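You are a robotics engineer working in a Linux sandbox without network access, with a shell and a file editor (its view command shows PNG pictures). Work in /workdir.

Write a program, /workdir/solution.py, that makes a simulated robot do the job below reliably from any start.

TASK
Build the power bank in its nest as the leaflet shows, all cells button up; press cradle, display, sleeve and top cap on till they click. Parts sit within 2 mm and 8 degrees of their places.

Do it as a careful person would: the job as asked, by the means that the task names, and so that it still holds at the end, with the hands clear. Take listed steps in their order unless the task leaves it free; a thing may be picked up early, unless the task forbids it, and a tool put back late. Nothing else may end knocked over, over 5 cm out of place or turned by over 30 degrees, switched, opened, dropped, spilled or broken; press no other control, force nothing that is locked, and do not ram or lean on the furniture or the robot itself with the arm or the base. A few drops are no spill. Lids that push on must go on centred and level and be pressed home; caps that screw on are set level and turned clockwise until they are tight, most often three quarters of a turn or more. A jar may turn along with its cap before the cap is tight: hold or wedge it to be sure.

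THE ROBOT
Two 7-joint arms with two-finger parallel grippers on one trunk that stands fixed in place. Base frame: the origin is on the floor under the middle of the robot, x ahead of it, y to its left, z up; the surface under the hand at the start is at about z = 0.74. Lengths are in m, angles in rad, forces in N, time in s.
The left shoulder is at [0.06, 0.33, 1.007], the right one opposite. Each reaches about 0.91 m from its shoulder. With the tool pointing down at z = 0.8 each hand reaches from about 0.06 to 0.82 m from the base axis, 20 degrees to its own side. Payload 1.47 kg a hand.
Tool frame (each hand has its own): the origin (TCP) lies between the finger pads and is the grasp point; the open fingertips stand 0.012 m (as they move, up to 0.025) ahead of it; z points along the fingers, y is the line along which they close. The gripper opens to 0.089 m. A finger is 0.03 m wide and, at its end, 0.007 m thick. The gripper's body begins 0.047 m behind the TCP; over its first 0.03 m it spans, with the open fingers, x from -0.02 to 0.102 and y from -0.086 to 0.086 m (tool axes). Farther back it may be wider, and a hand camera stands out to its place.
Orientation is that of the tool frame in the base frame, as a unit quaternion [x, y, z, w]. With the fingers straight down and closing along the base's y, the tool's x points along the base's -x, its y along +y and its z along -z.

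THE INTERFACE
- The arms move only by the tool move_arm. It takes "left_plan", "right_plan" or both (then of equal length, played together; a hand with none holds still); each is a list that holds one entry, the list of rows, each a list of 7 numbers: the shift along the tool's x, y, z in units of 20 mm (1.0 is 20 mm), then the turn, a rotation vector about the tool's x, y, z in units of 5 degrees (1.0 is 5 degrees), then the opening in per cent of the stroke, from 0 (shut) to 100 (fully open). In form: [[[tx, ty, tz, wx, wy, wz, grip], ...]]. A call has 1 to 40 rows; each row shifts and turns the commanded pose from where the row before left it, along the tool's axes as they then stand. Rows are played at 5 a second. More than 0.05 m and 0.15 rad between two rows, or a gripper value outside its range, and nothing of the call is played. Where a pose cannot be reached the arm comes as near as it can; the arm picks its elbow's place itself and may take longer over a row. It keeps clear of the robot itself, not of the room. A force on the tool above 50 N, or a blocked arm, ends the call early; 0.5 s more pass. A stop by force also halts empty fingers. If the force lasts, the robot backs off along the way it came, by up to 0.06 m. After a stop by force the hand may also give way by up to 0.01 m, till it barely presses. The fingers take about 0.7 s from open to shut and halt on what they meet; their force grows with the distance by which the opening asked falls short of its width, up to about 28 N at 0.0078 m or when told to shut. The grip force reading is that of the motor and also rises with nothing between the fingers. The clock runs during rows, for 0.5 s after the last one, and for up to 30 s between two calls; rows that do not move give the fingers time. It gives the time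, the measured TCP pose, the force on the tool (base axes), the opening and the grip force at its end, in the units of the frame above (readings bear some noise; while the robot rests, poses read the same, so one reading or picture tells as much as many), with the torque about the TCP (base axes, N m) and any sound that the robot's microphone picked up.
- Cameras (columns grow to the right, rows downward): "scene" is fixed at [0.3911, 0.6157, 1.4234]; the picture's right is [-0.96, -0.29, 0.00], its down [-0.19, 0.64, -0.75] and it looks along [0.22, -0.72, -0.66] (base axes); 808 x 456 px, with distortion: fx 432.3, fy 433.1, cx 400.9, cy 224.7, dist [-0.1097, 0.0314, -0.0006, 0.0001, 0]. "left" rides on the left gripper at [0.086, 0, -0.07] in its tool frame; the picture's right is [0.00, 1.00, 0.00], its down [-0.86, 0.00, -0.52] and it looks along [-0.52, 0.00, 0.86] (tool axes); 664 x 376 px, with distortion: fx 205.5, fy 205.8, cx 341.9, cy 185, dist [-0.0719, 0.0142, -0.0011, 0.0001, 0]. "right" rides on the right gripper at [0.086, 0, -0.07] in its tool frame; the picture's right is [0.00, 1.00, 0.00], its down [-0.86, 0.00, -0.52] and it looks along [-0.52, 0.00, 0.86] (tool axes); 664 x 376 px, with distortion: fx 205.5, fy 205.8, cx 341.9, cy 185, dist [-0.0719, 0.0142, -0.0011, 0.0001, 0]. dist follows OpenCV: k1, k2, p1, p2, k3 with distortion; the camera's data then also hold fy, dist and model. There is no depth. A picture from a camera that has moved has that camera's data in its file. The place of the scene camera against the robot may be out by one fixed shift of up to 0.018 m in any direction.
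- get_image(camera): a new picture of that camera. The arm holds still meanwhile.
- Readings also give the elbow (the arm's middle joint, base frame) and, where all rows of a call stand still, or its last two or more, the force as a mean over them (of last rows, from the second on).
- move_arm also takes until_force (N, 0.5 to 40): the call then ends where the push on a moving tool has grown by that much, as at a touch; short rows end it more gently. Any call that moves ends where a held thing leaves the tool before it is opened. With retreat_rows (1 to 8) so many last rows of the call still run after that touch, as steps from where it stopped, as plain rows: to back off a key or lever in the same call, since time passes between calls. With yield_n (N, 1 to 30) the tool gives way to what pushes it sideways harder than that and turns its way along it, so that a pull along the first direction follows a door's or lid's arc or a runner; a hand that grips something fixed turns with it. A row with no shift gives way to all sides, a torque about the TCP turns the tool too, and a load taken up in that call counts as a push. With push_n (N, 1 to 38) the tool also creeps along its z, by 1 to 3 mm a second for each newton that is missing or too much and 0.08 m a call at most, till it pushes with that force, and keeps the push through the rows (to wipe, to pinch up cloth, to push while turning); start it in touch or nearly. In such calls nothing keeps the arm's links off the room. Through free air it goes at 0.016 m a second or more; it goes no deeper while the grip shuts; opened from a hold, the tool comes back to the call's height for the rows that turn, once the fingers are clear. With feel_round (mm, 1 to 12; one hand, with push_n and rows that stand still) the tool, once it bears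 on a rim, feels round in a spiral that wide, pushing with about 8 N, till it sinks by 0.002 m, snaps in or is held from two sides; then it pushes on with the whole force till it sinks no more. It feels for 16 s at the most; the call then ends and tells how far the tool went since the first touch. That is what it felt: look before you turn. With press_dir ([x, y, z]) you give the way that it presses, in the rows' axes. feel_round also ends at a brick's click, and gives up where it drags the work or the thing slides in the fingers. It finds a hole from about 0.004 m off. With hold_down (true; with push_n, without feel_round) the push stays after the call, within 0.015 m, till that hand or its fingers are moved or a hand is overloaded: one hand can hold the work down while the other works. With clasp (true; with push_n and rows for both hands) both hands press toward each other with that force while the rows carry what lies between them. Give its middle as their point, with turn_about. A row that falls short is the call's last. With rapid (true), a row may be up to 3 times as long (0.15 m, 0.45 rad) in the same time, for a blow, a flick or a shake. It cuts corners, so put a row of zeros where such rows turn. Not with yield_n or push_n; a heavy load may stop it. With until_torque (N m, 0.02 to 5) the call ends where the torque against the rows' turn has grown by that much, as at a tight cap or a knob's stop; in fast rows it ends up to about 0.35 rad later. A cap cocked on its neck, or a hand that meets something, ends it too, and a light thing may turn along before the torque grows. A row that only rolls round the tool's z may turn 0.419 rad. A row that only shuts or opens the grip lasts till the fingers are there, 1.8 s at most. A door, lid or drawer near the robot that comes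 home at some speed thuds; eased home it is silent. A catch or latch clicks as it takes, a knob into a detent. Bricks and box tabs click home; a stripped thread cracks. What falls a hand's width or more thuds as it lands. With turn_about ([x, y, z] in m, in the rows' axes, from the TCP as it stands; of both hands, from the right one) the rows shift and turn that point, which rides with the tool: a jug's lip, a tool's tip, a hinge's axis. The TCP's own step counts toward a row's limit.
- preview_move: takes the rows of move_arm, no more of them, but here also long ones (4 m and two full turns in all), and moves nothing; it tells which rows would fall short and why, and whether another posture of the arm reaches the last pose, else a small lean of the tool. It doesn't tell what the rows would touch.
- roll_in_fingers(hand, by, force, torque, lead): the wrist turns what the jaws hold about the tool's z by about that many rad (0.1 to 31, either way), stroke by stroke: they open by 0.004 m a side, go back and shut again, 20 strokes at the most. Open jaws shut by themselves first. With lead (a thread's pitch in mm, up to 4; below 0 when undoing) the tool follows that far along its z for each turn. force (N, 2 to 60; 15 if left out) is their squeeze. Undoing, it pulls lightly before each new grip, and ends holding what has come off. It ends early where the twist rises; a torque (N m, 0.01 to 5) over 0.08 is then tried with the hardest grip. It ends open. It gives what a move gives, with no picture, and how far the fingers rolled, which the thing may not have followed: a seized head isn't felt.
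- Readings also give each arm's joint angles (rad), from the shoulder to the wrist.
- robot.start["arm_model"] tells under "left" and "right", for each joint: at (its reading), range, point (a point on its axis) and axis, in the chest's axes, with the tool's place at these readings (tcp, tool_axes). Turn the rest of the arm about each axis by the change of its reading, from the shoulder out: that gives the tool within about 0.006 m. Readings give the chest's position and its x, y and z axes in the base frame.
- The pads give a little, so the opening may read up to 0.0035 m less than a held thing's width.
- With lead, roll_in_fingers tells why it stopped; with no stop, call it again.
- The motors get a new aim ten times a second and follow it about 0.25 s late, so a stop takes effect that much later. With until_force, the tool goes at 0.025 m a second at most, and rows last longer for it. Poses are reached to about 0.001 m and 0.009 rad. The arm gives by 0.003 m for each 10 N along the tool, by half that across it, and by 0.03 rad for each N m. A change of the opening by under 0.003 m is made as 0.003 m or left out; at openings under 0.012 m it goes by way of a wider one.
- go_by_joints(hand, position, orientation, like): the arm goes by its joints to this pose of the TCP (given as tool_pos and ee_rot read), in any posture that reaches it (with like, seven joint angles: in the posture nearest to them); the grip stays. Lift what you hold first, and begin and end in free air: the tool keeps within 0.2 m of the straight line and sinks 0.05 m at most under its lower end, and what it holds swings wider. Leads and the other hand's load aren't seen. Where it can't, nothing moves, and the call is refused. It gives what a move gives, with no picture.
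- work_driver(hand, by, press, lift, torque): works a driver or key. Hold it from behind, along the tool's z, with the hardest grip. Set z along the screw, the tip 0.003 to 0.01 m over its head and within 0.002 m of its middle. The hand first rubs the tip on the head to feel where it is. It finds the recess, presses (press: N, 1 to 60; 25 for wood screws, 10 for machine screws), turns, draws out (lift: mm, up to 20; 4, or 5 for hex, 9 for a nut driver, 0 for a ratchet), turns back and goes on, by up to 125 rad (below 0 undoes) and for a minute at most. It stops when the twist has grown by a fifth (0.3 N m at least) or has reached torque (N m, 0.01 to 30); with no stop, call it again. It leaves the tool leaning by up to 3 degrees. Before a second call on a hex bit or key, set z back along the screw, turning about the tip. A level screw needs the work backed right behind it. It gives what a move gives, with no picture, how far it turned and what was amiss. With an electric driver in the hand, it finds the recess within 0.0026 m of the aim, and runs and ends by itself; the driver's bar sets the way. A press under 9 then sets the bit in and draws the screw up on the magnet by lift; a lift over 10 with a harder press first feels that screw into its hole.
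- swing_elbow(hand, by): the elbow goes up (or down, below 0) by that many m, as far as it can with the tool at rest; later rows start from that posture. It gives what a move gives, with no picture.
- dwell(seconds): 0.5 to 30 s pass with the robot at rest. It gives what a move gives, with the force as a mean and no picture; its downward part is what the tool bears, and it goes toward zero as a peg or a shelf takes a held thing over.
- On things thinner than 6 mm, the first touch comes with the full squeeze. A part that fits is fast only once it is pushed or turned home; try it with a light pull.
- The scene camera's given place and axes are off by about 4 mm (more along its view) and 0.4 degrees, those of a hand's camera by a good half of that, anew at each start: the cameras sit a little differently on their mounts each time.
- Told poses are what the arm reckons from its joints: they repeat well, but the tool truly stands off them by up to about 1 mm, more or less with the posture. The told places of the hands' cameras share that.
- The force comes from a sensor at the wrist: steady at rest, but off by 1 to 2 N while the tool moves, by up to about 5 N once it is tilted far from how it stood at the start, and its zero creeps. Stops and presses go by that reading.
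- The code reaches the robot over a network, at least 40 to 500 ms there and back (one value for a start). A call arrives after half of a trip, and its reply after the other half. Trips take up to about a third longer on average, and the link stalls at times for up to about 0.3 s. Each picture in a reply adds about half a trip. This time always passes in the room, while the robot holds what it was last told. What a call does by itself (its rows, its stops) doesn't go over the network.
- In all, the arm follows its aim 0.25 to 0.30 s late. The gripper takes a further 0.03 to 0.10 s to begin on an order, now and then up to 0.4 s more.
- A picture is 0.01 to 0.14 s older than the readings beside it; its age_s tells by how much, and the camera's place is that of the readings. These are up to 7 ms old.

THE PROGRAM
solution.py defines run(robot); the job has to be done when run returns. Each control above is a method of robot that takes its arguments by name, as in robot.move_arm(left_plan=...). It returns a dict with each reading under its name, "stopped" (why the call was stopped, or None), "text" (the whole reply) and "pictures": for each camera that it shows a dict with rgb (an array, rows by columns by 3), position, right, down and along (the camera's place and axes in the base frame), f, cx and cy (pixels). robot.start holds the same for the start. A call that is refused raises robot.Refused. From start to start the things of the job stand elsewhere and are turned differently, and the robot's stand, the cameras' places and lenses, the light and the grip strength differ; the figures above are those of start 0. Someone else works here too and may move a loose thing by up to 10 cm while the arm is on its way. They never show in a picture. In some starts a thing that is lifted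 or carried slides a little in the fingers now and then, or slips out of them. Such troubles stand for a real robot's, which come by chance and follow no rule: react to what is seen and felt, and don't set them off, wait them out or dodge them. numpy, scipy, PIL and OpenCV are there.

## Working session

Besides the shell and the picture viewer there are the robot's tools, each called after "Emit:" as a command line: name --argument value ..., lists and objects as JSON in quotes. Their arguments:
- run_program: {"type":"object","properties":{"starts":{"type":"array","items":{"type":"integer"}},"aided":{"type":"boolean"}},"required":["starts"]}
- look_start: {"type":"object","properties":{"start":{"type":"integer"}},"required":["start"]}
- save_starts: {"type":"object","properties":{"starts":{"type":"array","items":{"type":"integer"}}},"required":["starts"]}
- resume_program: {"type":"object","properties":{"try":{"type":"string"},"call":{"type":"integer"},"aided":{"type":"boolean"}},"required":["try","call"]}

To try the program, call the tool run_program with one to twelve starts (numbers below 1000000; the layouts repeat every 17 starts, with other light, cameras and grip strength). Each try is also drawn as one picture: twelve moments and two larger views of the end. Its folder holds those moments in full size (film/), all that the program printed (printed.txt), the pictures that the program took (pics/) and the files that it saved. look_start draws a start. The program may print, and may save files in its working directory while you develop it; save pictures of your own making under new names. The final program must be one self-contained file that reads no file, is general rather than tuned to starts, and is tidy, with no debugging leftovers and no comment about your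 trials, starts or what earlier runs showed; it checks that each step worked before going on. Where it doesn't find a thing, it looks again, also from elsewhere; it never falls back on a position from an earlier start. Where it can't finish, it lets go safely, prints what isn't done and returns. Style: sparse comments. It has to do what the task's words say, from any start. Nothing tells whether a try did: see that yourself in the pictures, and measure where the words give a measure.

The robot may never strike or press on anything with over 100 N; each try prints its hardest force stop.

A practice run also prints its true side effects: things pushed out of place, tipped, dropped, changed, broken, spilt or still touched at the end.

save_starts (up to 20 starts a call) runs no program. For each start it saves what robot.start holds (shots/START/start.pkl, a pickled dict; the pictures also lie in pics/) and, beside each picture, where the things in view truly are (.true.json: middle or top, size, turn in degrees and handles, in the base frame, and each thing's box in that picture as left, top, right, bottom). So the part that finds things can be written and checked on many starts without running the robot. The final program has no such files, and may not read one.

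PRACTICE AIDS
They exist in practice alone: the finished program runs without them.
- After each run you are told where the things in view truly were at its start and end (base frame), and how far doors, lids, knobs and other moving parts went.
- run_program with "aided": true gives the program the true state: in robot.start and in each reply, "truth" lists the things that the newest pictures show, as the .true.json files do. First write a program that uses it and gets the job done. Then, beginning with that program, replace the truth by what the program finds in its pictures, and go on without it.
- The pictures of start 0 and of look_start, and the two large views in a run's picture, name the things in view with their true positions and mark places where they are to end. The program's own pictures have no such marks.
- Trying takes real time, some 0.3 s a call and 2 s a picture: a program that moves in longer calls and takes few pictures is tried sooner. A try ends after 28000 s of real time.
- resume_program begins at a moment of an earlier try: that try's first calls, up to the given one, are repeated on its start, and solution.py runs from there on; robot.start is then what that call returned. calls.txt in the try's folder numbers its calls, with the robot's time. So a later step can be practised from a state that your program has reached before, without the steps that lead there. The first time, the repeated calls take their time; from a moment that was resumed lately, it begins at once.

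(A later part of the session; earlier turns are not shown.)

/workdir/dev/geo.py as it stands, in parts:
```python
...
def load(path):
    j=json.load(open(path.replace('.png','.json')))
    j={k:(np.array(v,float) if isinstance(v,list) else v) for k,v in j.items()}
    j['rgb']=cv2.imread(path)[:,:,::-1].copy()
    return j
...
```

View /workdir/runs/064_start172/film.png

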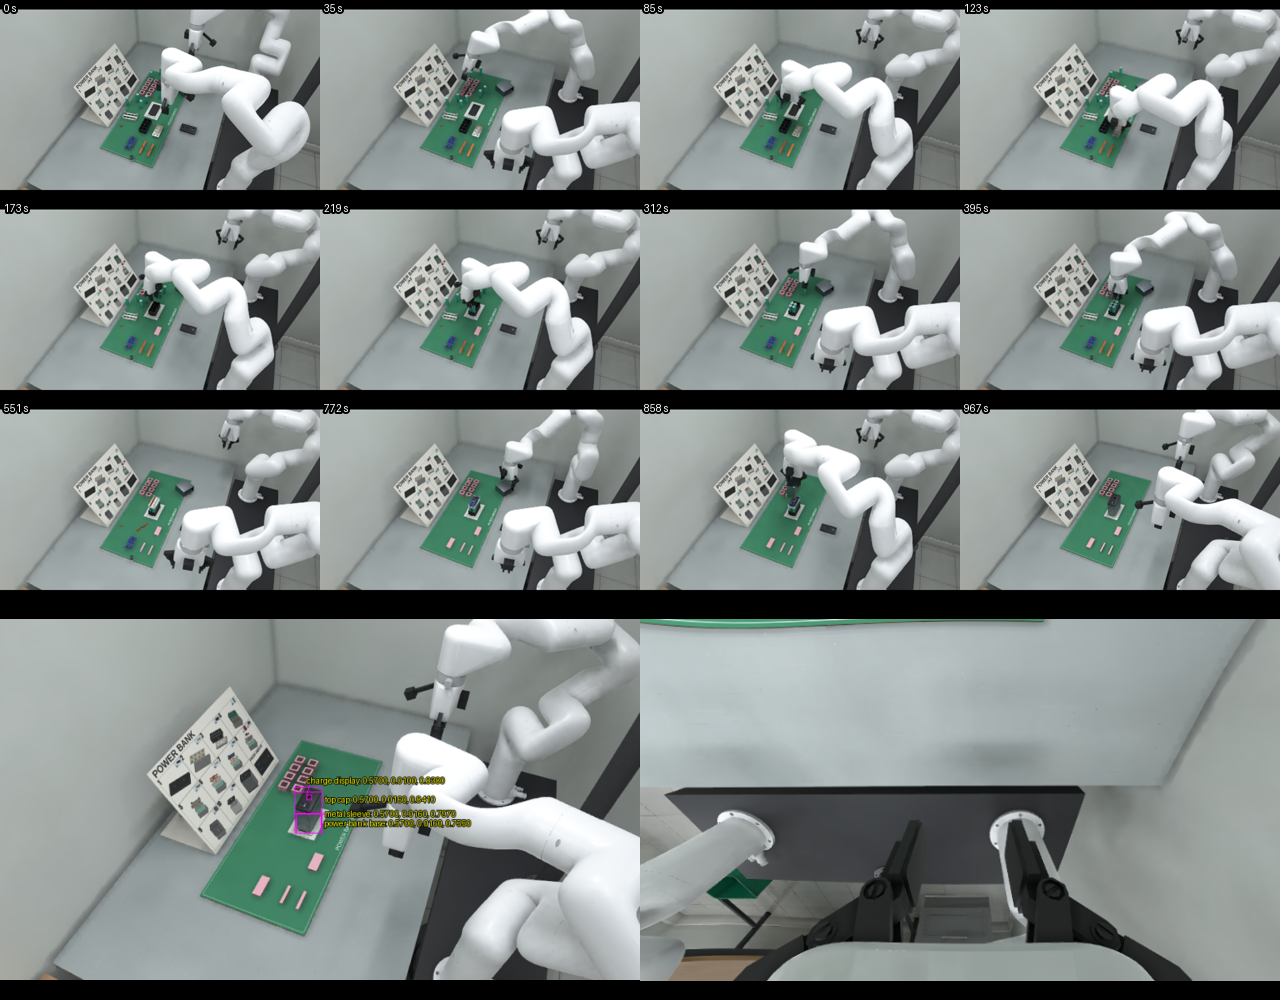

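```bash
cd /workdir; sed -n 380,720p src/h_build.py; cat src/e_arm.py | sed -n 60,200p
```

```text
        self.release(arm, grasp.opening - grasp.width)
        return False

    def fetch(self, thing, grasp):
        """Looks at a thing and picks it up; a grasp that goes wrong is less readily chosen again."""
        try:
            pictures = self.sight(thing, grasp)
            return pictures and self.pick(thing, grasp, pictures)
        except Trouble:
            self.bench.failed.append(thing.T @ grasp.hold)
            raise

    def release(self, arm, gap):
        thing, arm.load = arm.load, None
        thing.T = arm.T @ arm.held
        away = backed_off(arm.aim, arm.opening + gap, thing.kind, thing.T)
        arm.go(away, self.clear_of_all(arm, away), jaws=arm.opening + gap, stride=0.02)

    def set_down(self, arm, goal):
        thing = arm.load
        self.travel(arm, goal @ inv(arm.held))
        self.check_load(arm, arm.look())
        tool = goal @ inv(arm.held)
        spare = gripper_corners(tool, arm.opening)[:, 2].min() - self.bench.table - MAT - 0.5 * MM
        low = raised(tool, -(min(spare, 0.004) if thing.kind.small else 0.004))
        arm.go(self.clear_of_all(arm, tool), raised(low, 0.019))
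        arm.move(low, stride=1.2 * MM, until_force=2)
        log('set down', offsets(inv(tool) @ arm.T)[:3], arm.force)
        self.release(arm, 0.011)
        thing.T = goal

    def hand_over(self, first, second):
        """Passes a thing from one hand to the other."""
        giver, taker, thing = first.arm, second.arm, first.arm.load
        self.travel(giver, first.goal @ inv(giver.held))
        self.check_load(giver, giver.look())
        self.parked.discard(taker)
        self.fly(taker, thing.T @ second.hold @ STANDOFF, second.opening)
        pictures, pads = [], giver.T @ shift(z=tip_ahead(giver.opening) - 4 * MM)
        for back in (0.05, 0):
            pictures.append(taker.look())
            pictures[-1].hand = np.concatenate([pictures[-1].hand, hand_quads(giver.T, giver.opening)])
            match = self.observe(thing, pictures, (2, 1.5, 2, 1.5, 4, 1.5), pivot=pads)
            log('offered', round(float(match.score), 2), offsets(inv(thing.T @ second.hold) @ match.T @ second.hold), taker.force)
            if match.score > 0.5 * thing.kind.good:
                thing.T = match.T
            tool = thing.T @ second.hold
            if back:
                self.check_ends(thing, match)
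                taker.go(tool @ shift(z=-back))
        taken = taker.move(tool, stride=0.004, until_force=5) and self.grip(thing, second)
        log('taken', taken, taker.stopped, taker.force)
        empty = giver if taken else taker
        empty.load = None
        empty.go(empty.aim @ shift(z=-0.09), jaws=(first if taken else second).opening, stride=0.015)
        if not taken:
            raise Trouble(f'the {thing.kind.name} was missed')
        match = self.observe(thing, [taker.look()], (0.7, 0.25, 0.7, 1, 2, 0.5), [taker.T @ taker.held], taker.T)
        log('received', round(float(match.score), 2), offsets(inv(taker.T) @ match.T @ inv(taker.held)))
        taker.take(thing, inv(taker.T) @ match.T)

    def nudge(self, thing, stroke):
        """Drags the plate along or round by its outer pads, and looks how far it has followed."""
        start, planner = self.bench.grounded(PLATE, thing.T), Planner(self.bench, self.arms, thing)
        places = [start @ twist(share * stroke * UNITS) for share in np.linspace(1, 0, 7)]
        holds = [downward((0, 0, 1.55 * MM + tip_ahead(0.07)), yaw) for yaw in (90, 270)]
        arm, hold = min(itertools.product(self.arms, holds), key=lambda choice: (choice[0] in self.parked)
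                        + sum(planner.strain(choice[0], T, choice[1]) for T in places[::6]))
        tool = start @ hold
        log('NUDGE', arm.hand, start[:2, 3] / MM, round(yaw_of(start)), stroke)
        self.travel(arm, tool, 0.07)
        arm.go(raised(tool, thing.top[2] - start[2, 3] + 0.003))
        arm.move(raised(tool, -0.003), stride=2 * MM, until_force=2)
        log('  on it', offsets(inv(tool) @ arm.T), arm.force)
        arm.move(places[0] @ inv(start) @ arm.aim, stride=0.003, push_n=2)
        log('  slid', offsets(inv(places[0] @ hold) @ arm.T), arm.force, arm.stopped)
        arm.go(raised(arm.T, 0.02))
        self.hover(arm, tool, places[2][:3, 3], 0.12)
        match = self.observe(thing, [arm.look()], (4, 4, 0.5, 2, 2, 8), places)
        log('  then', round(float(match.score), 2), offsets(inv(start) @ match.T))
        if match.score < PLATE.good:
            raise Trouble(f'the {PLATE.name} is not where it was slid to')
        thing.T = self.bench.settled(PLATE, match.T)

    def slide(self, thing):
        """The plate is too thin to be taken off the mat, so it is slid till one end stands out over the mat's edge."""
        if tilt_of(thing.T) > 25 or thing.middle[2] < self.bench.table + MAT:
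            raise Trouble(f'the {PLATE.name} cannot be taken hold of')
        for goal in Planner(self.bench, self.arms, thing).slide_way():
            log('SLIDE TO', goal[:2, 3] / MM, round(yaw_of(goal)))
            for _ in range(10):
                turn = wrap(yaw_of(goal) - yaw_of(thing.T), 180)
                way = (goal - thing.T)[:2, 3] @ goal[:2, 0] * np.sign(goal[:, 0] @ thing.T[:, 0]) / MM
                if abs(turn) > 6:
                    self.nudge(thing, np.r_[0, 0, 0, 0, 0, np.clip(2.2 * turn, -40, 40)])
                elif abs(way) > 3:
                    self.nudge(thing, np.r_[np.clip(way + np.sign(way), -50, 50), 0, 0, 0, 0, 0])
                else:
                    break

    def put_aside(self):
        for arm in [arm for arm in self.arms if arm.load]:
            planner, hold = Planner(self.bench, [arm], arm.load, arm.T @ arm.held), inv(arm.held)
            hanging = (arm.T if tilt_of(arm.T) > 125 else spin('y', 180)) @ arm.held
            places = planner.free_stands() + planner.free_places(levelled(pose(R=hanging[:3, :3]), 60))
            costs = [min(planner.strain(arm, T, hold), 100) + 20 * (i >= len(planner.free_stands()))
                     + min(planner.crowding(raised(T, 4 * MM), hold, arm.width + 0.006, MM), 50)
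                     for i, T in enumerate(places)]
            self.set_down(arm, places[np.argmin(costs)])

    def lower(self, arm, step, home):
        """Lowers the part to its place, feeling for the way at a rim; tells how many mm it stayed above it."""
        def height(T):
            return (T[2, 3] - home[2, 3]) / MM

        points, end = Planner(self.bench, self.arms, arm.load).points, -4
        if step.kind is CELL:
            end = next((h for h in range(2, step.drop)
                        if clearance(raised(home, h * MM), arm.opening + 0.004, points) > 1.5 * MM), step.drop)
        for _ in step.rims:
            heights = [height(arm.aim)]
            while heights[-1] > end:
                near = any(-4 < heights[-1] - rim < 5 for rim in (*step.rims, 0))
                heights.append(max(end, heights[-1] - (1.3 if near else 4.5)))
            arm.move(*(raised(home, h * MM) for h in heights), until_force=3)
            log('lower', (arm.T[:3, 3] - home[:3, 3]) / MM, arm.force)
            before = height(arm.T)
            if before < step.seated or self.clicked and step.kind in CLICKING:
                break
            arm.feel()
            log('FEEL', (arm.T[:3, 3] - home[:3, 3]) / MM, arm.force, arm.stopped[28:70])
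            if height(arm.T) < step.seated + 0.3 or height(arm.T) > before - 1.5:
                break
            home = raised(arm.aim, -height(arm.aim) * MM)
        return height(arm.T)

    def insert(self, arm, step, turn):
        """Brings the held part into its place, or so near to it that it can be pressed in."""
        def home():
            return self.seat(step) @ turn @ inv(arm.held)

        kind, start = step.kind, (step.rims[0] + 4) * MM
        for tries, (x, y) in enumerate([(0, 0)] + circle(0, 0, 0.8 * MM, 3)):
            top = np.r_[self.seat(step)[:2, 3], max(thing.top[2] for thing in self.stack)]
            self.hover(arm, home(), top, 0.14)
            picture = arm.look()
            self.check_load(arm, picture)
            self.track(step, [picture])
            above = self.clear_of_all(arm, raised(home(), start))
            arm.go(above, above, raised(home(), start))
            if kind is not CAP:
                self.check_load(arm, arm.look())
            aim = shift(x, y) @ home()
            height = self.lower(arm, step, aim)
            astray = norm((arm.T - aim)[:2, 3]) > 3 * MM and kind not in (CELL, BAR, SLEEVE)
            if height < (4 if kind is BAR else step.seated + (2 if tries == 3 else 0.3)) and not astray:
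                if kind in CLICKING and kind is not CAP and height < step.seated + 0.3 and not self.clicked:
                    arm.push(19 if kind is SLEEVE else 36, aim[2, 3] - 3 * MM)
                return
            arm.go(raised(arm.aim, 3 * MM), raised(aim, (height + 3) * MM), raised(aim, start), stride=0.004)
        raise Trouble(f'the {kind.name} does not go in')

    def across(self, arm, point):
        """The pose at this point that has the fingers down and closing across the power bank."""
        return downward(point, yaw_of(self.stack[-1].T) + 90 + 90 * arm.side)

    def press(self, arm, step, thing):
        """Presses a part home with the fingertips, rubbing it in if it lies on a rim; tells whether it got there."""
        kind = step.kind
        height = {PLATE: 0.0031, SPACER: 0.0104}.get(kind, kind.size[2])
        tool = self.across(arm, np.r_[thing.top[:2], self.seat(step)[2, 3] + height + tip_ahead(0)])
        self.travel(arm, tool, 0.0)
        arm.move(raised(tool, -0.004), stride=2 * MM, until_force=3)
        log('TOUCH', (arm.T[:3, 3] - tool[:3, 3]) / MM, arm.force)

        def gap():
            return (arm.T[2, 3] - tool[2, 3]) / MM

        if (step.seated + 0.3 if kind in CLICKING else 1.3) < gap() < step.rims[-1] + 2:
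            arm.feel()
            log('RUB', (arm.T[:3, 3] - tool[:3, 3]) / MM, arm.force, arm.stopped[28:70])
        if kind in CLICKING:
            if -1.5 < gap() < step.seated + 1 and not self.clicked:
                arm.push(38, tool[2, 3] - 3 * MM)
            return self.clicked
        if kind in (CELL, SPACER) and 1.3 < gap() < step.seated + 3:
            arm.push(20, tool[2, 3])
        return abs(gap()) < 1.3

    def press_sleeve(self, arm, step, sleeve):
        """Presses with the roots of the fingers. The sleeve latches only one way up and looks the same both ways,
        so without a click it is drawn off again as a thing that stands on its head."""
        sleeve.T = self.seat(step)
        tool = self.across(arm, sleeve.top - 0.038 * UP)
        self.travel(arm, tool, 0.058)
        arm.go(tool, stride=0.005, until_force=5)
        arm.move(jaws=0.038)
        gripped = abs(arm.opening - SLEEVE.size[1]) < 3.5 * MM
        if gripped:
            arm.push(38, tool[2, 3] - 6 * MM)
        arm.go(tool, raised(tool, 0.041), jaws=0.054, stride=0.012)
        if gripped and not self.clicked:
            arm.move(jaws=0.038)
            log('REGRIP', round(arm.opening / MM, 1), arm.force)
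            sleeve.turn_over()
            arm.take(sleeve, inv(arm.T) @ sleeve.T)
        arm.go(raised(tool, 0.126), stride=0.004 if arm.load else 0.02)
        return self.clicked

    # ---- the steps

    def route(self, step, thing):
        """The grasps that bring a part to its place or else to a better place, and whether it is the former."""
        goals = [self.seat(step) @ spin('z', yaw) for yaw in range(0, 360, step.kind.period or 45)]
        planner, drop = Planner(self.bench, self.arms, thing), step.drop * MM
        if any(arm.load for arm in self.arms):
            return planner.relay(goals, drop), True
        direct = planner.best(goals, drop) if tilt_of(thing.T) < 50 else []
        if cost_of(direct) < 10:
            return direct, True
        places = planner.free_stands() or planner.free_places(np.eye(4))
        detour = planner.lay(places)
        then = detour and Planner(self.bench, self.arms, thing, detour[0].goal).best(goals, drop)
        if direct and cost_of(direct) < cost_of(then) + 6:
            return direct, True
        if then and (direct or cost_of(detour) < 22):
            return detour, False
        long = step.kind in (CELL, SLEEVE)
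        relay = planner.relay(goals, drop) if long else planner.relay(places[:24:2] if places[4:] else places)
        if cost_of(relay) < cost_of(detour) + cost_of(then):
            return relay, long
        return detour or planner.shuffle(), False

    def plan(self, step):
        """The handiest part for this step, with its route."""
        def awkward(thing):
            distance, tilt = norm((thing.middle - self.nest.middle)[:2]), tilt_of(thing.T)
            return thing.stuck, distance < 0.04 and tilt < 5, tilt > 20 and distance > 0.07, distance

        for thing in sorted(self.loose(step.kind), key=awkward):
            grasps, direct = self.route(step, thing)
            if grasps or step.kind is PLATE:
                return thing, grasps, direct
        why = 'cannot be taken hold of' if self.loose(step.kind) else 'is not to be seen'
        raise Trouble(f'the {step.kind.name} {why}')

    def centred(self, step, thing):
        error = apply(inv(self.seat(step)), thing.middle)[:2] / MM
        return np.abs(error).max() < 1.9 if step.kind is CAP else norm(error) < 3.5

    def check_cap(self, arm, step, cap):
        """The cap also clicks with its lip outside the sleeve, and then cannot be drawn off with one hand."""
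        self.hover(arm, arm.aim, cap.top, 0.13)
        cap.T = self.observe(cap, [arm.look()], (1, 1, 1.5, 3, 3, 3), [self.seat(step)]).T
        log('clicked cap', offsets(inv(self.seat(step)) @ cap.T))
        if norm((cap.T - self.seat(step))[:2, 3]) > 2.5 * MM:
            raise RuntimeError(f'the {CAP.name} has clicked beside its place')

    def finish(self, arm, step, thing):
        """Checks a part that was let go at its place and presses it if need be; tells whether it is home."""
        kind = step.kind
        seen = (kind not in CLICKING or kind is CAP and not self.clicked) and self.inspect(arm, step, thing)
        done, seat = self.clicked if kind in CLICKING else seen, self.seat(step)
        trust = {PLATE: 1, SPACER: 1, BAR: 1, BOARD: 0.5}.get(kind, 0) * done
        error = offsets(inv(seat) @ thing.T) * (1, 1, 0, 0, 0, 1) * trust
        if not done and self.centred(step, thing) and kind not in (BOARD, BUTTON):
            done = (self.press_sleeve if kind is SLEEVE else self.press)(arm, step, thing)
        if done and kind is CAP:
            self.check_cap(arm, step, thing)
        if done:
            thing.T = seat @ twist(error * UNITS)
            self.stack.append(thing)
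        return done

    def advance(self, step):
        """One go at a step; tells whether the part is in its place by now."""
        for thing in self.loose(step.kind):
            error = inv(self.seat(step)) @ thing.T
            askew = max(tilt_of(error), abs(wrap(yaw_of(error), step.kind.period or 1)))
            near = norm(error[:2, 3]) < 3.5 * MM and askew < 6 and error[2, 3] < (step.seated + 2) * MM
            if near or step.kind is CAP and self.clicked:
                arm = min(self.arms, key=lambda arm: arm in self.parked)
                self.hover(arm, self.across(arm, thing.top), thing.top, 0.13)
                if self.finish(arm, step, thing):
                    return True
        thing, grasps, direct = self.plan(step)
        self.handled = thing
        if not grasps:
            self.slide(thing)
            return False
        first, arm, goal = grasps[0], grasps[-1].arm, grasps[-1].goal
        turn = inv(self.seat(step)) @ goal
        for grasp, T in zip(grasps, (thing.T, goal)): log('grasp', grasp.arm.hand, 'direct' if direct else 'STAGE', round(grasp.cost, 1), grasp.hold[:3, 3] / MM, round(180 - tilt_of(T @ grasp.hold)), round(grasp.width / MM))
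        if not first.arm.load and not self.fetch(thing, first):
            return False
        if len(grasps) > 1:
            self.hand_over(*grasps)
        if not direct:
            self.set_down(arm, goal)
            return False
        self.insert(arm, step, turn)
        self.release(arm, 0.004)
        done = self.finish(arm, step, thing)
        if not done and step.kind is not SLEEVE:
            raise Trouble(f'the {step.kind.name} is not home')
        return done

    def build(self):
        """Works through the steps, looking over the table again after each mishap."""
        mishaps, goes, in_doubt = 0, 0, False
        while len(self.stack) <= len(STEPS) and mishaps < 8 and goes < 24:
            goes += 1
            try:
                if not self.stack:
                    self.get_ready()
                step = STEPS[len(self.stack) - 1]
                if in_doubt:
                    self.review(step)
                in_doubt = False
                log.save(self)
                if self.advance(step):
                    mishaps = goes = self.arms[0].clicks = self.arms[1].clicks = 0
            except Trouble as trouble:
                print(f'{trouble}; looking again')
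                log('TROUBLE', trouble)
                mishaps, in_doubt = mishaps + 1, True


def run(robot):
    builder = Builder(robot)
    for action in (builder.build, builder.put_aside, builder.withdraw):
        try:
            action()
        except Exception as error:
            log.trace()
            print(f'stopped: {error!r}')
    left = [step.kind.name for step in STEPS[max(len(builder.stack) - 1, 0):]]
    print('not done: ' + ', '.join(left) if left else 'the power bank is built')
    its pose there (`taken` at first) and `bias` what makes this arm's readings agree with the other's."""

    def __init__(self, robot, hand):
        self.robot, self.hand = robot, hand
        self.side = 1 if hand == 'left' else -1
        self.chain = Chain(robot.start, hand)
        self.mount, self.bias = CAMERA, np.zeros(3)
        self.clicks, self.load, self.held, self.taken, self.width = 0, None, None, None, 0.0
        self.read(robot.start)
        self.aim, self.sure, self.jaws = self.T.copy(), False, min(self.opening, STROKE)

    def read(self, reply):
        hand = self.hand
        self.T = pose(self.bias + reply[hand + '_tool_pos'], Rotation.from_quat(reply[hand + '_ee_rot']).as_matrix())
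        self.joints = np.array(reply[hand + '_joint angles'])
        self.force = np.array(reply[hand + '_contact_force'])
        self.opening = reply[hand + '_opening']
        self.stopped = reply['stopped'] or ''
        self.clicks += len(re.findall('click|snap', reply['text']))

    def rebase(self, offset):
        self.bias, self.T, self.aim = self.bias + offset, pose(offset) @ self.T, pose(offset) @ self.aim

    def take(self, thing, held):
        self.load, self.held, self.taken, self.width = thing, held, held, self.opening

    def check_hold(self):
        if self.load and ('left the tool' in self.stopped or self.opening < max(0.4 * self.width, self.width - 0.006)):
            thing, self.load = self.load, None
            thing.T, thing.lost = self.T @ self.held, True
            raise Trouble(f'the {thing.kind.name} slipped out of the fingers')

    def play(self, poses, **options):
        """One call of move_arm through these poses; gives those that are left after a stop."""
        poses = [self.aim] + poses
        steps = [inv(a) @ b for a, b in zip(poses, poses[1:])]
        rows = [[*(s[:3, 3] / 0.02).tolist(), *(rotvec(s) / np.radians(5)).tolist(), 100 * self.jaws / STROKE]
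                for s in steps]
        try:
            self.read(self.robot.move_arm(**{self.hand + '_plan': [np.round(rows, 6).tolist()]}, **options))
        except self.robot.Refused as refusal:
            raise Trouble(f'a move was refused: {refusal}') from None
        row = re.search(r'row (\d+)', self.stopped)
        row = min(int(row[1]), len(rows)) if row else len(rows)
        self.aim, way = poses[row].copy(), poses[row][:3, 3] - poses[row - 1][:3, 3]
        if "row's line" in self.stopped:
            self.aim[:3, 3] += way * (way @ (self.T[:3, 3] - self.aim[:3, 3])) / (way @ way + 1e-14)
        lag = offsets(inv(self.aim) @ self.T)
        adrift = max(norm(lag[:3]) / 5, norm(lag[3:]) / 1.7) * (norm(self.force) < 2)
        if adrift > 3 and not options:
            self.stopped = self.stopped or 'a pose is out of reach'
        if 'push_n' in options:
            self.aim, self.sure = pose(-GIVE * self.force) @ self.T, False
        elif adrift > 1 or self.stopped and "row's line" not in self.stopped:
            self.aim, self.sure = self.T.copy(), False
        self.check_hold()
        return poses[row:]

    def move(self, *stations, jaws=None, stride=0.03, **options):
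        """Sets the jaws, then goes straight from station to station; tells whether it got there."""
        poses = []
        if jaws is not None:
            self.jaws, poses = float(np.clip(jaws, 0, STROKE)), [self.aim] * 2
        for start, end in zip((self.aim, *stations), stations):
            way, turn = end[:3, 3] - start[:3, 3], rotvec(inv(start) @ end)
            n = max(1, int(np.ceil(max(norm(way) / stride, norm(turn) / 0.12) - 1e-6)))
            poses += [pose(way * i / n) @ start @ twist(np.r_[0, 0, 0, turn * i / n]) for i in range(1, n + 1)]
        rest = self.play(poses[:40], **options) + poses[40:]
        if 'left the tool' in self.stopped or poses[40:] and not self.stopped:
            return self.move(*rest, stride=stride, **options)
        return not self.stopped

    def go(self, *stations, **options):
        if not self.move(*stations, **options):
            raise Trouble(f'the {self.hand} arm was stopped: {self.stopped}')

    def by_joints(self, T, joints, splits=2):
        """Goes by the joints; a way that the robot refuses is tried in two halves."""
        try:
            self.read(self.robot.go_by_joints(hand=self.hand, position=(T[:3, 3] - self.bias).tolist(),
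                                              orientation=Rotation.from_matrix(T[:3, :3]).as_quat().tolist(),
                                              like=joints.tolist()))
        except self.robot.Refused:
            if not splits:
                return self.go(T)
            halfway = (self.joints + joints) / 2
            between = self.chain.forward(halfway)[0]
            self.by_joints(raised(between, max(0, min(T[2, 3], self.T[2, 3]) - between[2, 3])), halfway, splits - 1)
            return self.by_joints(T, joints, splits - 1)
        self.sure = norm(T[:3, 3] - self.T[:3, 3]) < 3 * MM and not self.stopped
        self.aim = (T if self.sure else self.T).copy()
        self.check_hold()
        if self.stopped and 'left the tool' not in self.stopped:
            raise Trouble(f'the {self.hand} arm was stopped: {self.stopped}')

    def raise_elbow(self):
        with contextlib.suppress(self.robot.Refused):
            self.read(self.robot.swing_elbow(hand=self.hand, by=0.15))
        log('elbow', np.degrees(self.joints), self.stopped)

    def trim(self, height):
        """Corrects the small error with which a height was reached."""
        for _ in range(3):
            if 0.3 * MM < abs(height - self.T[2, 3]) < 2 * MM:
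                self.move(raised(self.aim, 0.7 * (height - self.T[2, 3])))

    def feel(self):
        self.play([self.aim] * 2, push_n=4, feel_round=2.5, press_dir=(-self.aim[2, :3]).tolist())

    def push(self, force, floor):
        """Presses down till a click, this force or this height, leaning against the way in which the arm gives."""
        clicks, idle = self.clicks, self.force.clip(-0.5, 0.5)
        out = unit((self.T[:3, 3] - self.chain.shoulder) * (1, 1, 0))
        lean = Rotation.from_rotvec(-0.004 * np.cross(out, UP)).as_matrix()
        for _ in range(12):
            way = -4 * (UP + 0.3 * out) + 0.25 * (self.force - idle) * (1, 1, 0)
            self.move(pose(self.aim[:3, 3] + way * MM, lean @ self.aim[:3, :3]))
            log('  push', (self.T[:3, 3] - (0, 0, floor)) / MM, round(180 - tilt_of(self.T), 1), self.force, self.clicks - clicks, self.stopped)
            if self.stopped or self.clicks > clicks or self.force[2] > force or self.T[2, 3] < floor:
                break
        self.move(self.T, stride=0.012)

    def ease_out(self):
        """Draws out a thing that sits tight by a light, steady pull; tells whether it came free."""
        start = self.T[2, 3]
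        for waits in range(100):
            self.move(raised(self.aim, GIVE * np.clip(10.5 + self.force[2], -4, 10)), stride=2 * MM)
            log('  ease', round((self.T[2, 3] - start) / MM, 1), self.force, round(self.opening / MM, 1), quiet=waits % 4)
            if waits and self.force[2] > -2.5:
                return True
            if not 0.1 * (waits - 10) < (self.T[2, 3] - start) / MM < 32:
                break
            self.read(self.robot.dwell(seconds=15))
        return False

    def look(self):
        data = self.robot.get_image(camera=self.hand)['pictures'][self.hand]
        axes = Rotation.from_matrix(np.array([data['right'], data['down'], data['along']]).T).as_matrix()
        return Picture(data, pose(self.T[:3, 3], axes @ CAMERA[:3, :3].T), self.mount, self.opening)
```

```bash
cd /workdir; sed -n '295,345p;440,547p' runs/064_start172/calls.txt | awk '{printf "%s:%s:%s  ", $1,$2,substr($4,1,2)} END{print ""}'; python3 - <<'E'
import json,glob,os
for f in sorted(glob.glob('/workdir/runs/064_start172/pics/*.json')):
    n=int(os.path.basename(f).split('_')[0])
    if 318<=n<=345 or n>=490:
        j=json.load(open(f)); print(os.path.basename(f), {k:j[k] for k in j if k in('position','t','time','age_s')})
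print(j.keys())
E
```

```text
295:521.5:mo  296:524.2:mo  297:530.2:mo  298:530.4:ge  299:532.6:mo  300:532.8:ge  301:535.3:mo  302:537.3:go  303:538.2:mo  304:538.4:ge  305:540.4:go  306:541.3:mo  307:541.5:ge  308:543.0:go  309:543.9:mo  310:544.0:ge  311:546.0:go  312:547.0:mo  313:547.1:ge  314:550.9:go  315:551.8:mo  316:554.9:go  317:556.8:mo  318:557.0:ge  319:558.8:go  320:559.7:mo  321:559.9:ge  322:562.1:go  323:563.9:mo  324:564.0:ge  325:566.0:go  326:566.9:mo  327:567.1:ge  328:577.5:go  329:578.4:mo  330:580.9:go  331:582.2:mo  332:582.4:ge  333:586.9:go  334:588.2:mo  335:588.4:ge  336:591.5:go  337:593.4:mo  338:593.5:ge  339:595.8:mo  340:595.9:ge  341:597.4:mo  342:598.9:mo  343:600.0:mo  344:601.5:mo  345:605.1:go  440:783.8:ge  441:786.6:mo  442:789.7:go  443:791.5:mo  444:791.7:ge  445:793.2:mo  446:793.4:ge  447:797.1:mo  448:799.0:mo  449:801.5:mo  450:801.7:ge  451:803.3:mo  452:806.5:go  453:807.4:mo  454:808.3:mo  455:810.9:go  456:811.8:mo  457:812.0:ge  458:815.0:mo  459:815.1:ge  460:823.8:mo  461:824.7:mo  462:825.6:mo  463:826.5:mo  464:827.4:mo  465:828.5:mo  466:830.7:mo  467:832.7:mo  468:837.0:mo  469:838.3:mo  470:839.3:mo  471:840.2:mo  472:841.1:mo  473:842.2:mo  474:843.2:mo  475:844.1:mo  476:845.0:mo  477:846.1:mo  478:847.0:mo  479:849.4:mo  480:851.2:mo  481:856.4:mo  482:857.9:mo  483:861.1:go  484:862.2:mo  485:862.4:ge  486:865.0:mo  487:867.9:go  488:869.7:mo  489:869.8:ge  490:871.7:mo  491:871.9:ge  492:875.6:mo  493:877.6:mo  494:880.2:mo  495:880.3:ge  496:882.4:mo  497:885.2:go  498:886.1:mo  499:887.2:mo  500:890.4:go  501:892.3:mo  502:892.5:ge  503:895.4:mo  504:895.5:ge  505:903.1:mo  506:904.0:mo  507:904.9:mo  508:905.8:mo  509:906.8:mo  510:907.7:mo  511:908.8:mo  512:911.0:mo  513:913.7:go  514:915.4:mo  515:919.2:go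  516:920.5:mo  517:920.8:ge  518:923.2:mo  519:923.4:ge  520:925.1:mo  521:926.0:mo  522:927.4:mo  523:928.5:mo  524:930.0:mo  525:933.0:go  526:933.9:mo  527:934.1:ge  528:937.3:mo  529:939.5:mo  530:941.0:mo  531:941.2:ge  532:943.5:mo  533:947.0:mo  534:947.9:mo  535:948.8:mo  536:949.7:mo  537:950.6:mo  538:951.5:mo  539:952.6:mo  540:954.3:mo  541:954.5:ge  542:957.3:go  543:958.2:mo  544:961.6:go  545:962.5:mo  546:965.9:go  547:966.9:mo  
320_left.json {'position': [0.5782, -0.0785, 0.9426], 'age_s': 0.077}
323_left.json {'position': [0.5221, 0.2697, 0.9485], 'age_s': 0.086}
325_left.json {'position': [0.5712, 0.2707, 0.8426], 'age_s': 0.106}
333_left.json {'position': [0.6616, 0.1096, 0.9491], 'age_s': 0.091}
339_left.json {'position': [0.6184, 0.1345, 0.9492], 'age_s': 0.109}
341_left.json {'position': [0.6631, 0.1115, 0.8428], 'age_s': 0.109}
345_left.json {'position': [0.4926, 0.3002, 1.0033], 'age_s': 0.08}
492_left.json {'position': [0.5299, 0.1443, 1.0431], 'age_s': 0.105}
494_left.json {'position': [0.5519, 0.1172, 0.9873], 'age_s': 0.103}
498_left.json {'position': [0.5331, 0.0808, 0.9571], 'age_s': 0.095}
505_left.json {'position': [0.5726, -0.0182, 1.0166], 'age_s': 0.092}
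508_left.json {'position': [0.5706, -0.0578, 0.9929], 'age_s': 0.079}
535_left.json {'position': [0.5043, 0.1145, 0.9277], 'age_s': 0.087}
539_right.json {'position': [0.472, -0.2028, 1.0696], 'age_s': 0.109}
541_right.json {'position': [0.5068, -0.1622, 0.9291], 'age_s': 0.092}
545_right.json {'position': [0.5062, -0.1123, 0.9292], 'age_s': 0.108}
552_right.json {'position': [0.5687, 0.0499, 1.019], 'age_s': 0.096}
554_right.json {'position': [0.5694, 0.1023, 0.995], 'age_s': 0.096}
568_left.json {'position': [0.3834, 0.0695, 0.9574], 'age_s': 0.103}
570_left.json {'position': [0.4297, 0.0696, 0.8509], 'age_s': 0.098}
578_left.json {'position': [0.5701, -0.0102, 0.9814], 'age_s': 0.08}
582_left.json {'position': [0.5695, -0.0709, 0.9624], 'age_s': 0.087}
593_left.json {'position': [0.5692, -0.0076, 0.9769], 'age_s': 0.091}
dict_keys(['position', 'right', 'down', 'along', 'f', 'cx', 'cy', 'fy', 'dist', 'model', 'age_s'])
```

```bash
cd /workdir; python3 - <<'E'
import cv2,numpy as np,glob
d='runs/064_start172/pics/'
ims=[]
for n in ['313_left','315_left','320_left','323_left','325_left','333_left','339_left','341_left','345_left','375_left','378_left','383_left']:
    im=cv2.resize(cv2.imread(d+n+'.png'),None,fx=.65,fy=.65,interpolation=cv2.INTER_AREA); cv2.putText(im,n,(2,14),0,.5,(0,255,255),1); ims.append(im)
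cv2.imwrite('/tmp/a.png',np.vstack([np.hstack(ims[i:i+3]) for i in range(0,12,3)]))
E
sed -n '255,300p' runs/064_start172/calls.txt | awk '{printf "%s:%s:%s  ", $1,$2,substr($4,1,2)} END{print ""}'; grep -c get_image runs/064_start172/calls.txt
```

```text
255:444.2:go  256:445.1:mo  257:445.3:ge  258:448.1:mo  259:448.3:ge  260:452.7:mo  261:454.6:mo  262:454.8:ge  263:457.7:go  264:460.3:mo  265:460.4:ge  266:462.5:mo  267:462.7:ge  268:464.1:mo  269:465.4:mo  270:466.5:mo  271:468.1:mo  272:469.6:go  273:470.6:mo  274:470.7:ge  275:472.9:mo  276:473.0:ge  277:476.4:mo  278:493.7:mo  279:495.4:mo  280:495.6:ge  281:501.9:go  282:503.8:mo  283:503.9:ge  284:506.1:mo  285:506.3:ge  286:507.5:mo  287:508.4:mo  288:510.0:mo  289:511.1:mo  290:512.6:mo  291:514.1:go  292:515.0:mo  293:515.2:ge  294:517.6:mo  295:521.5:mo  296:524.2:mo  297:530.2:mo  298:530.4:ge  299:532.6:mo  300:532.8:ge  
132
```

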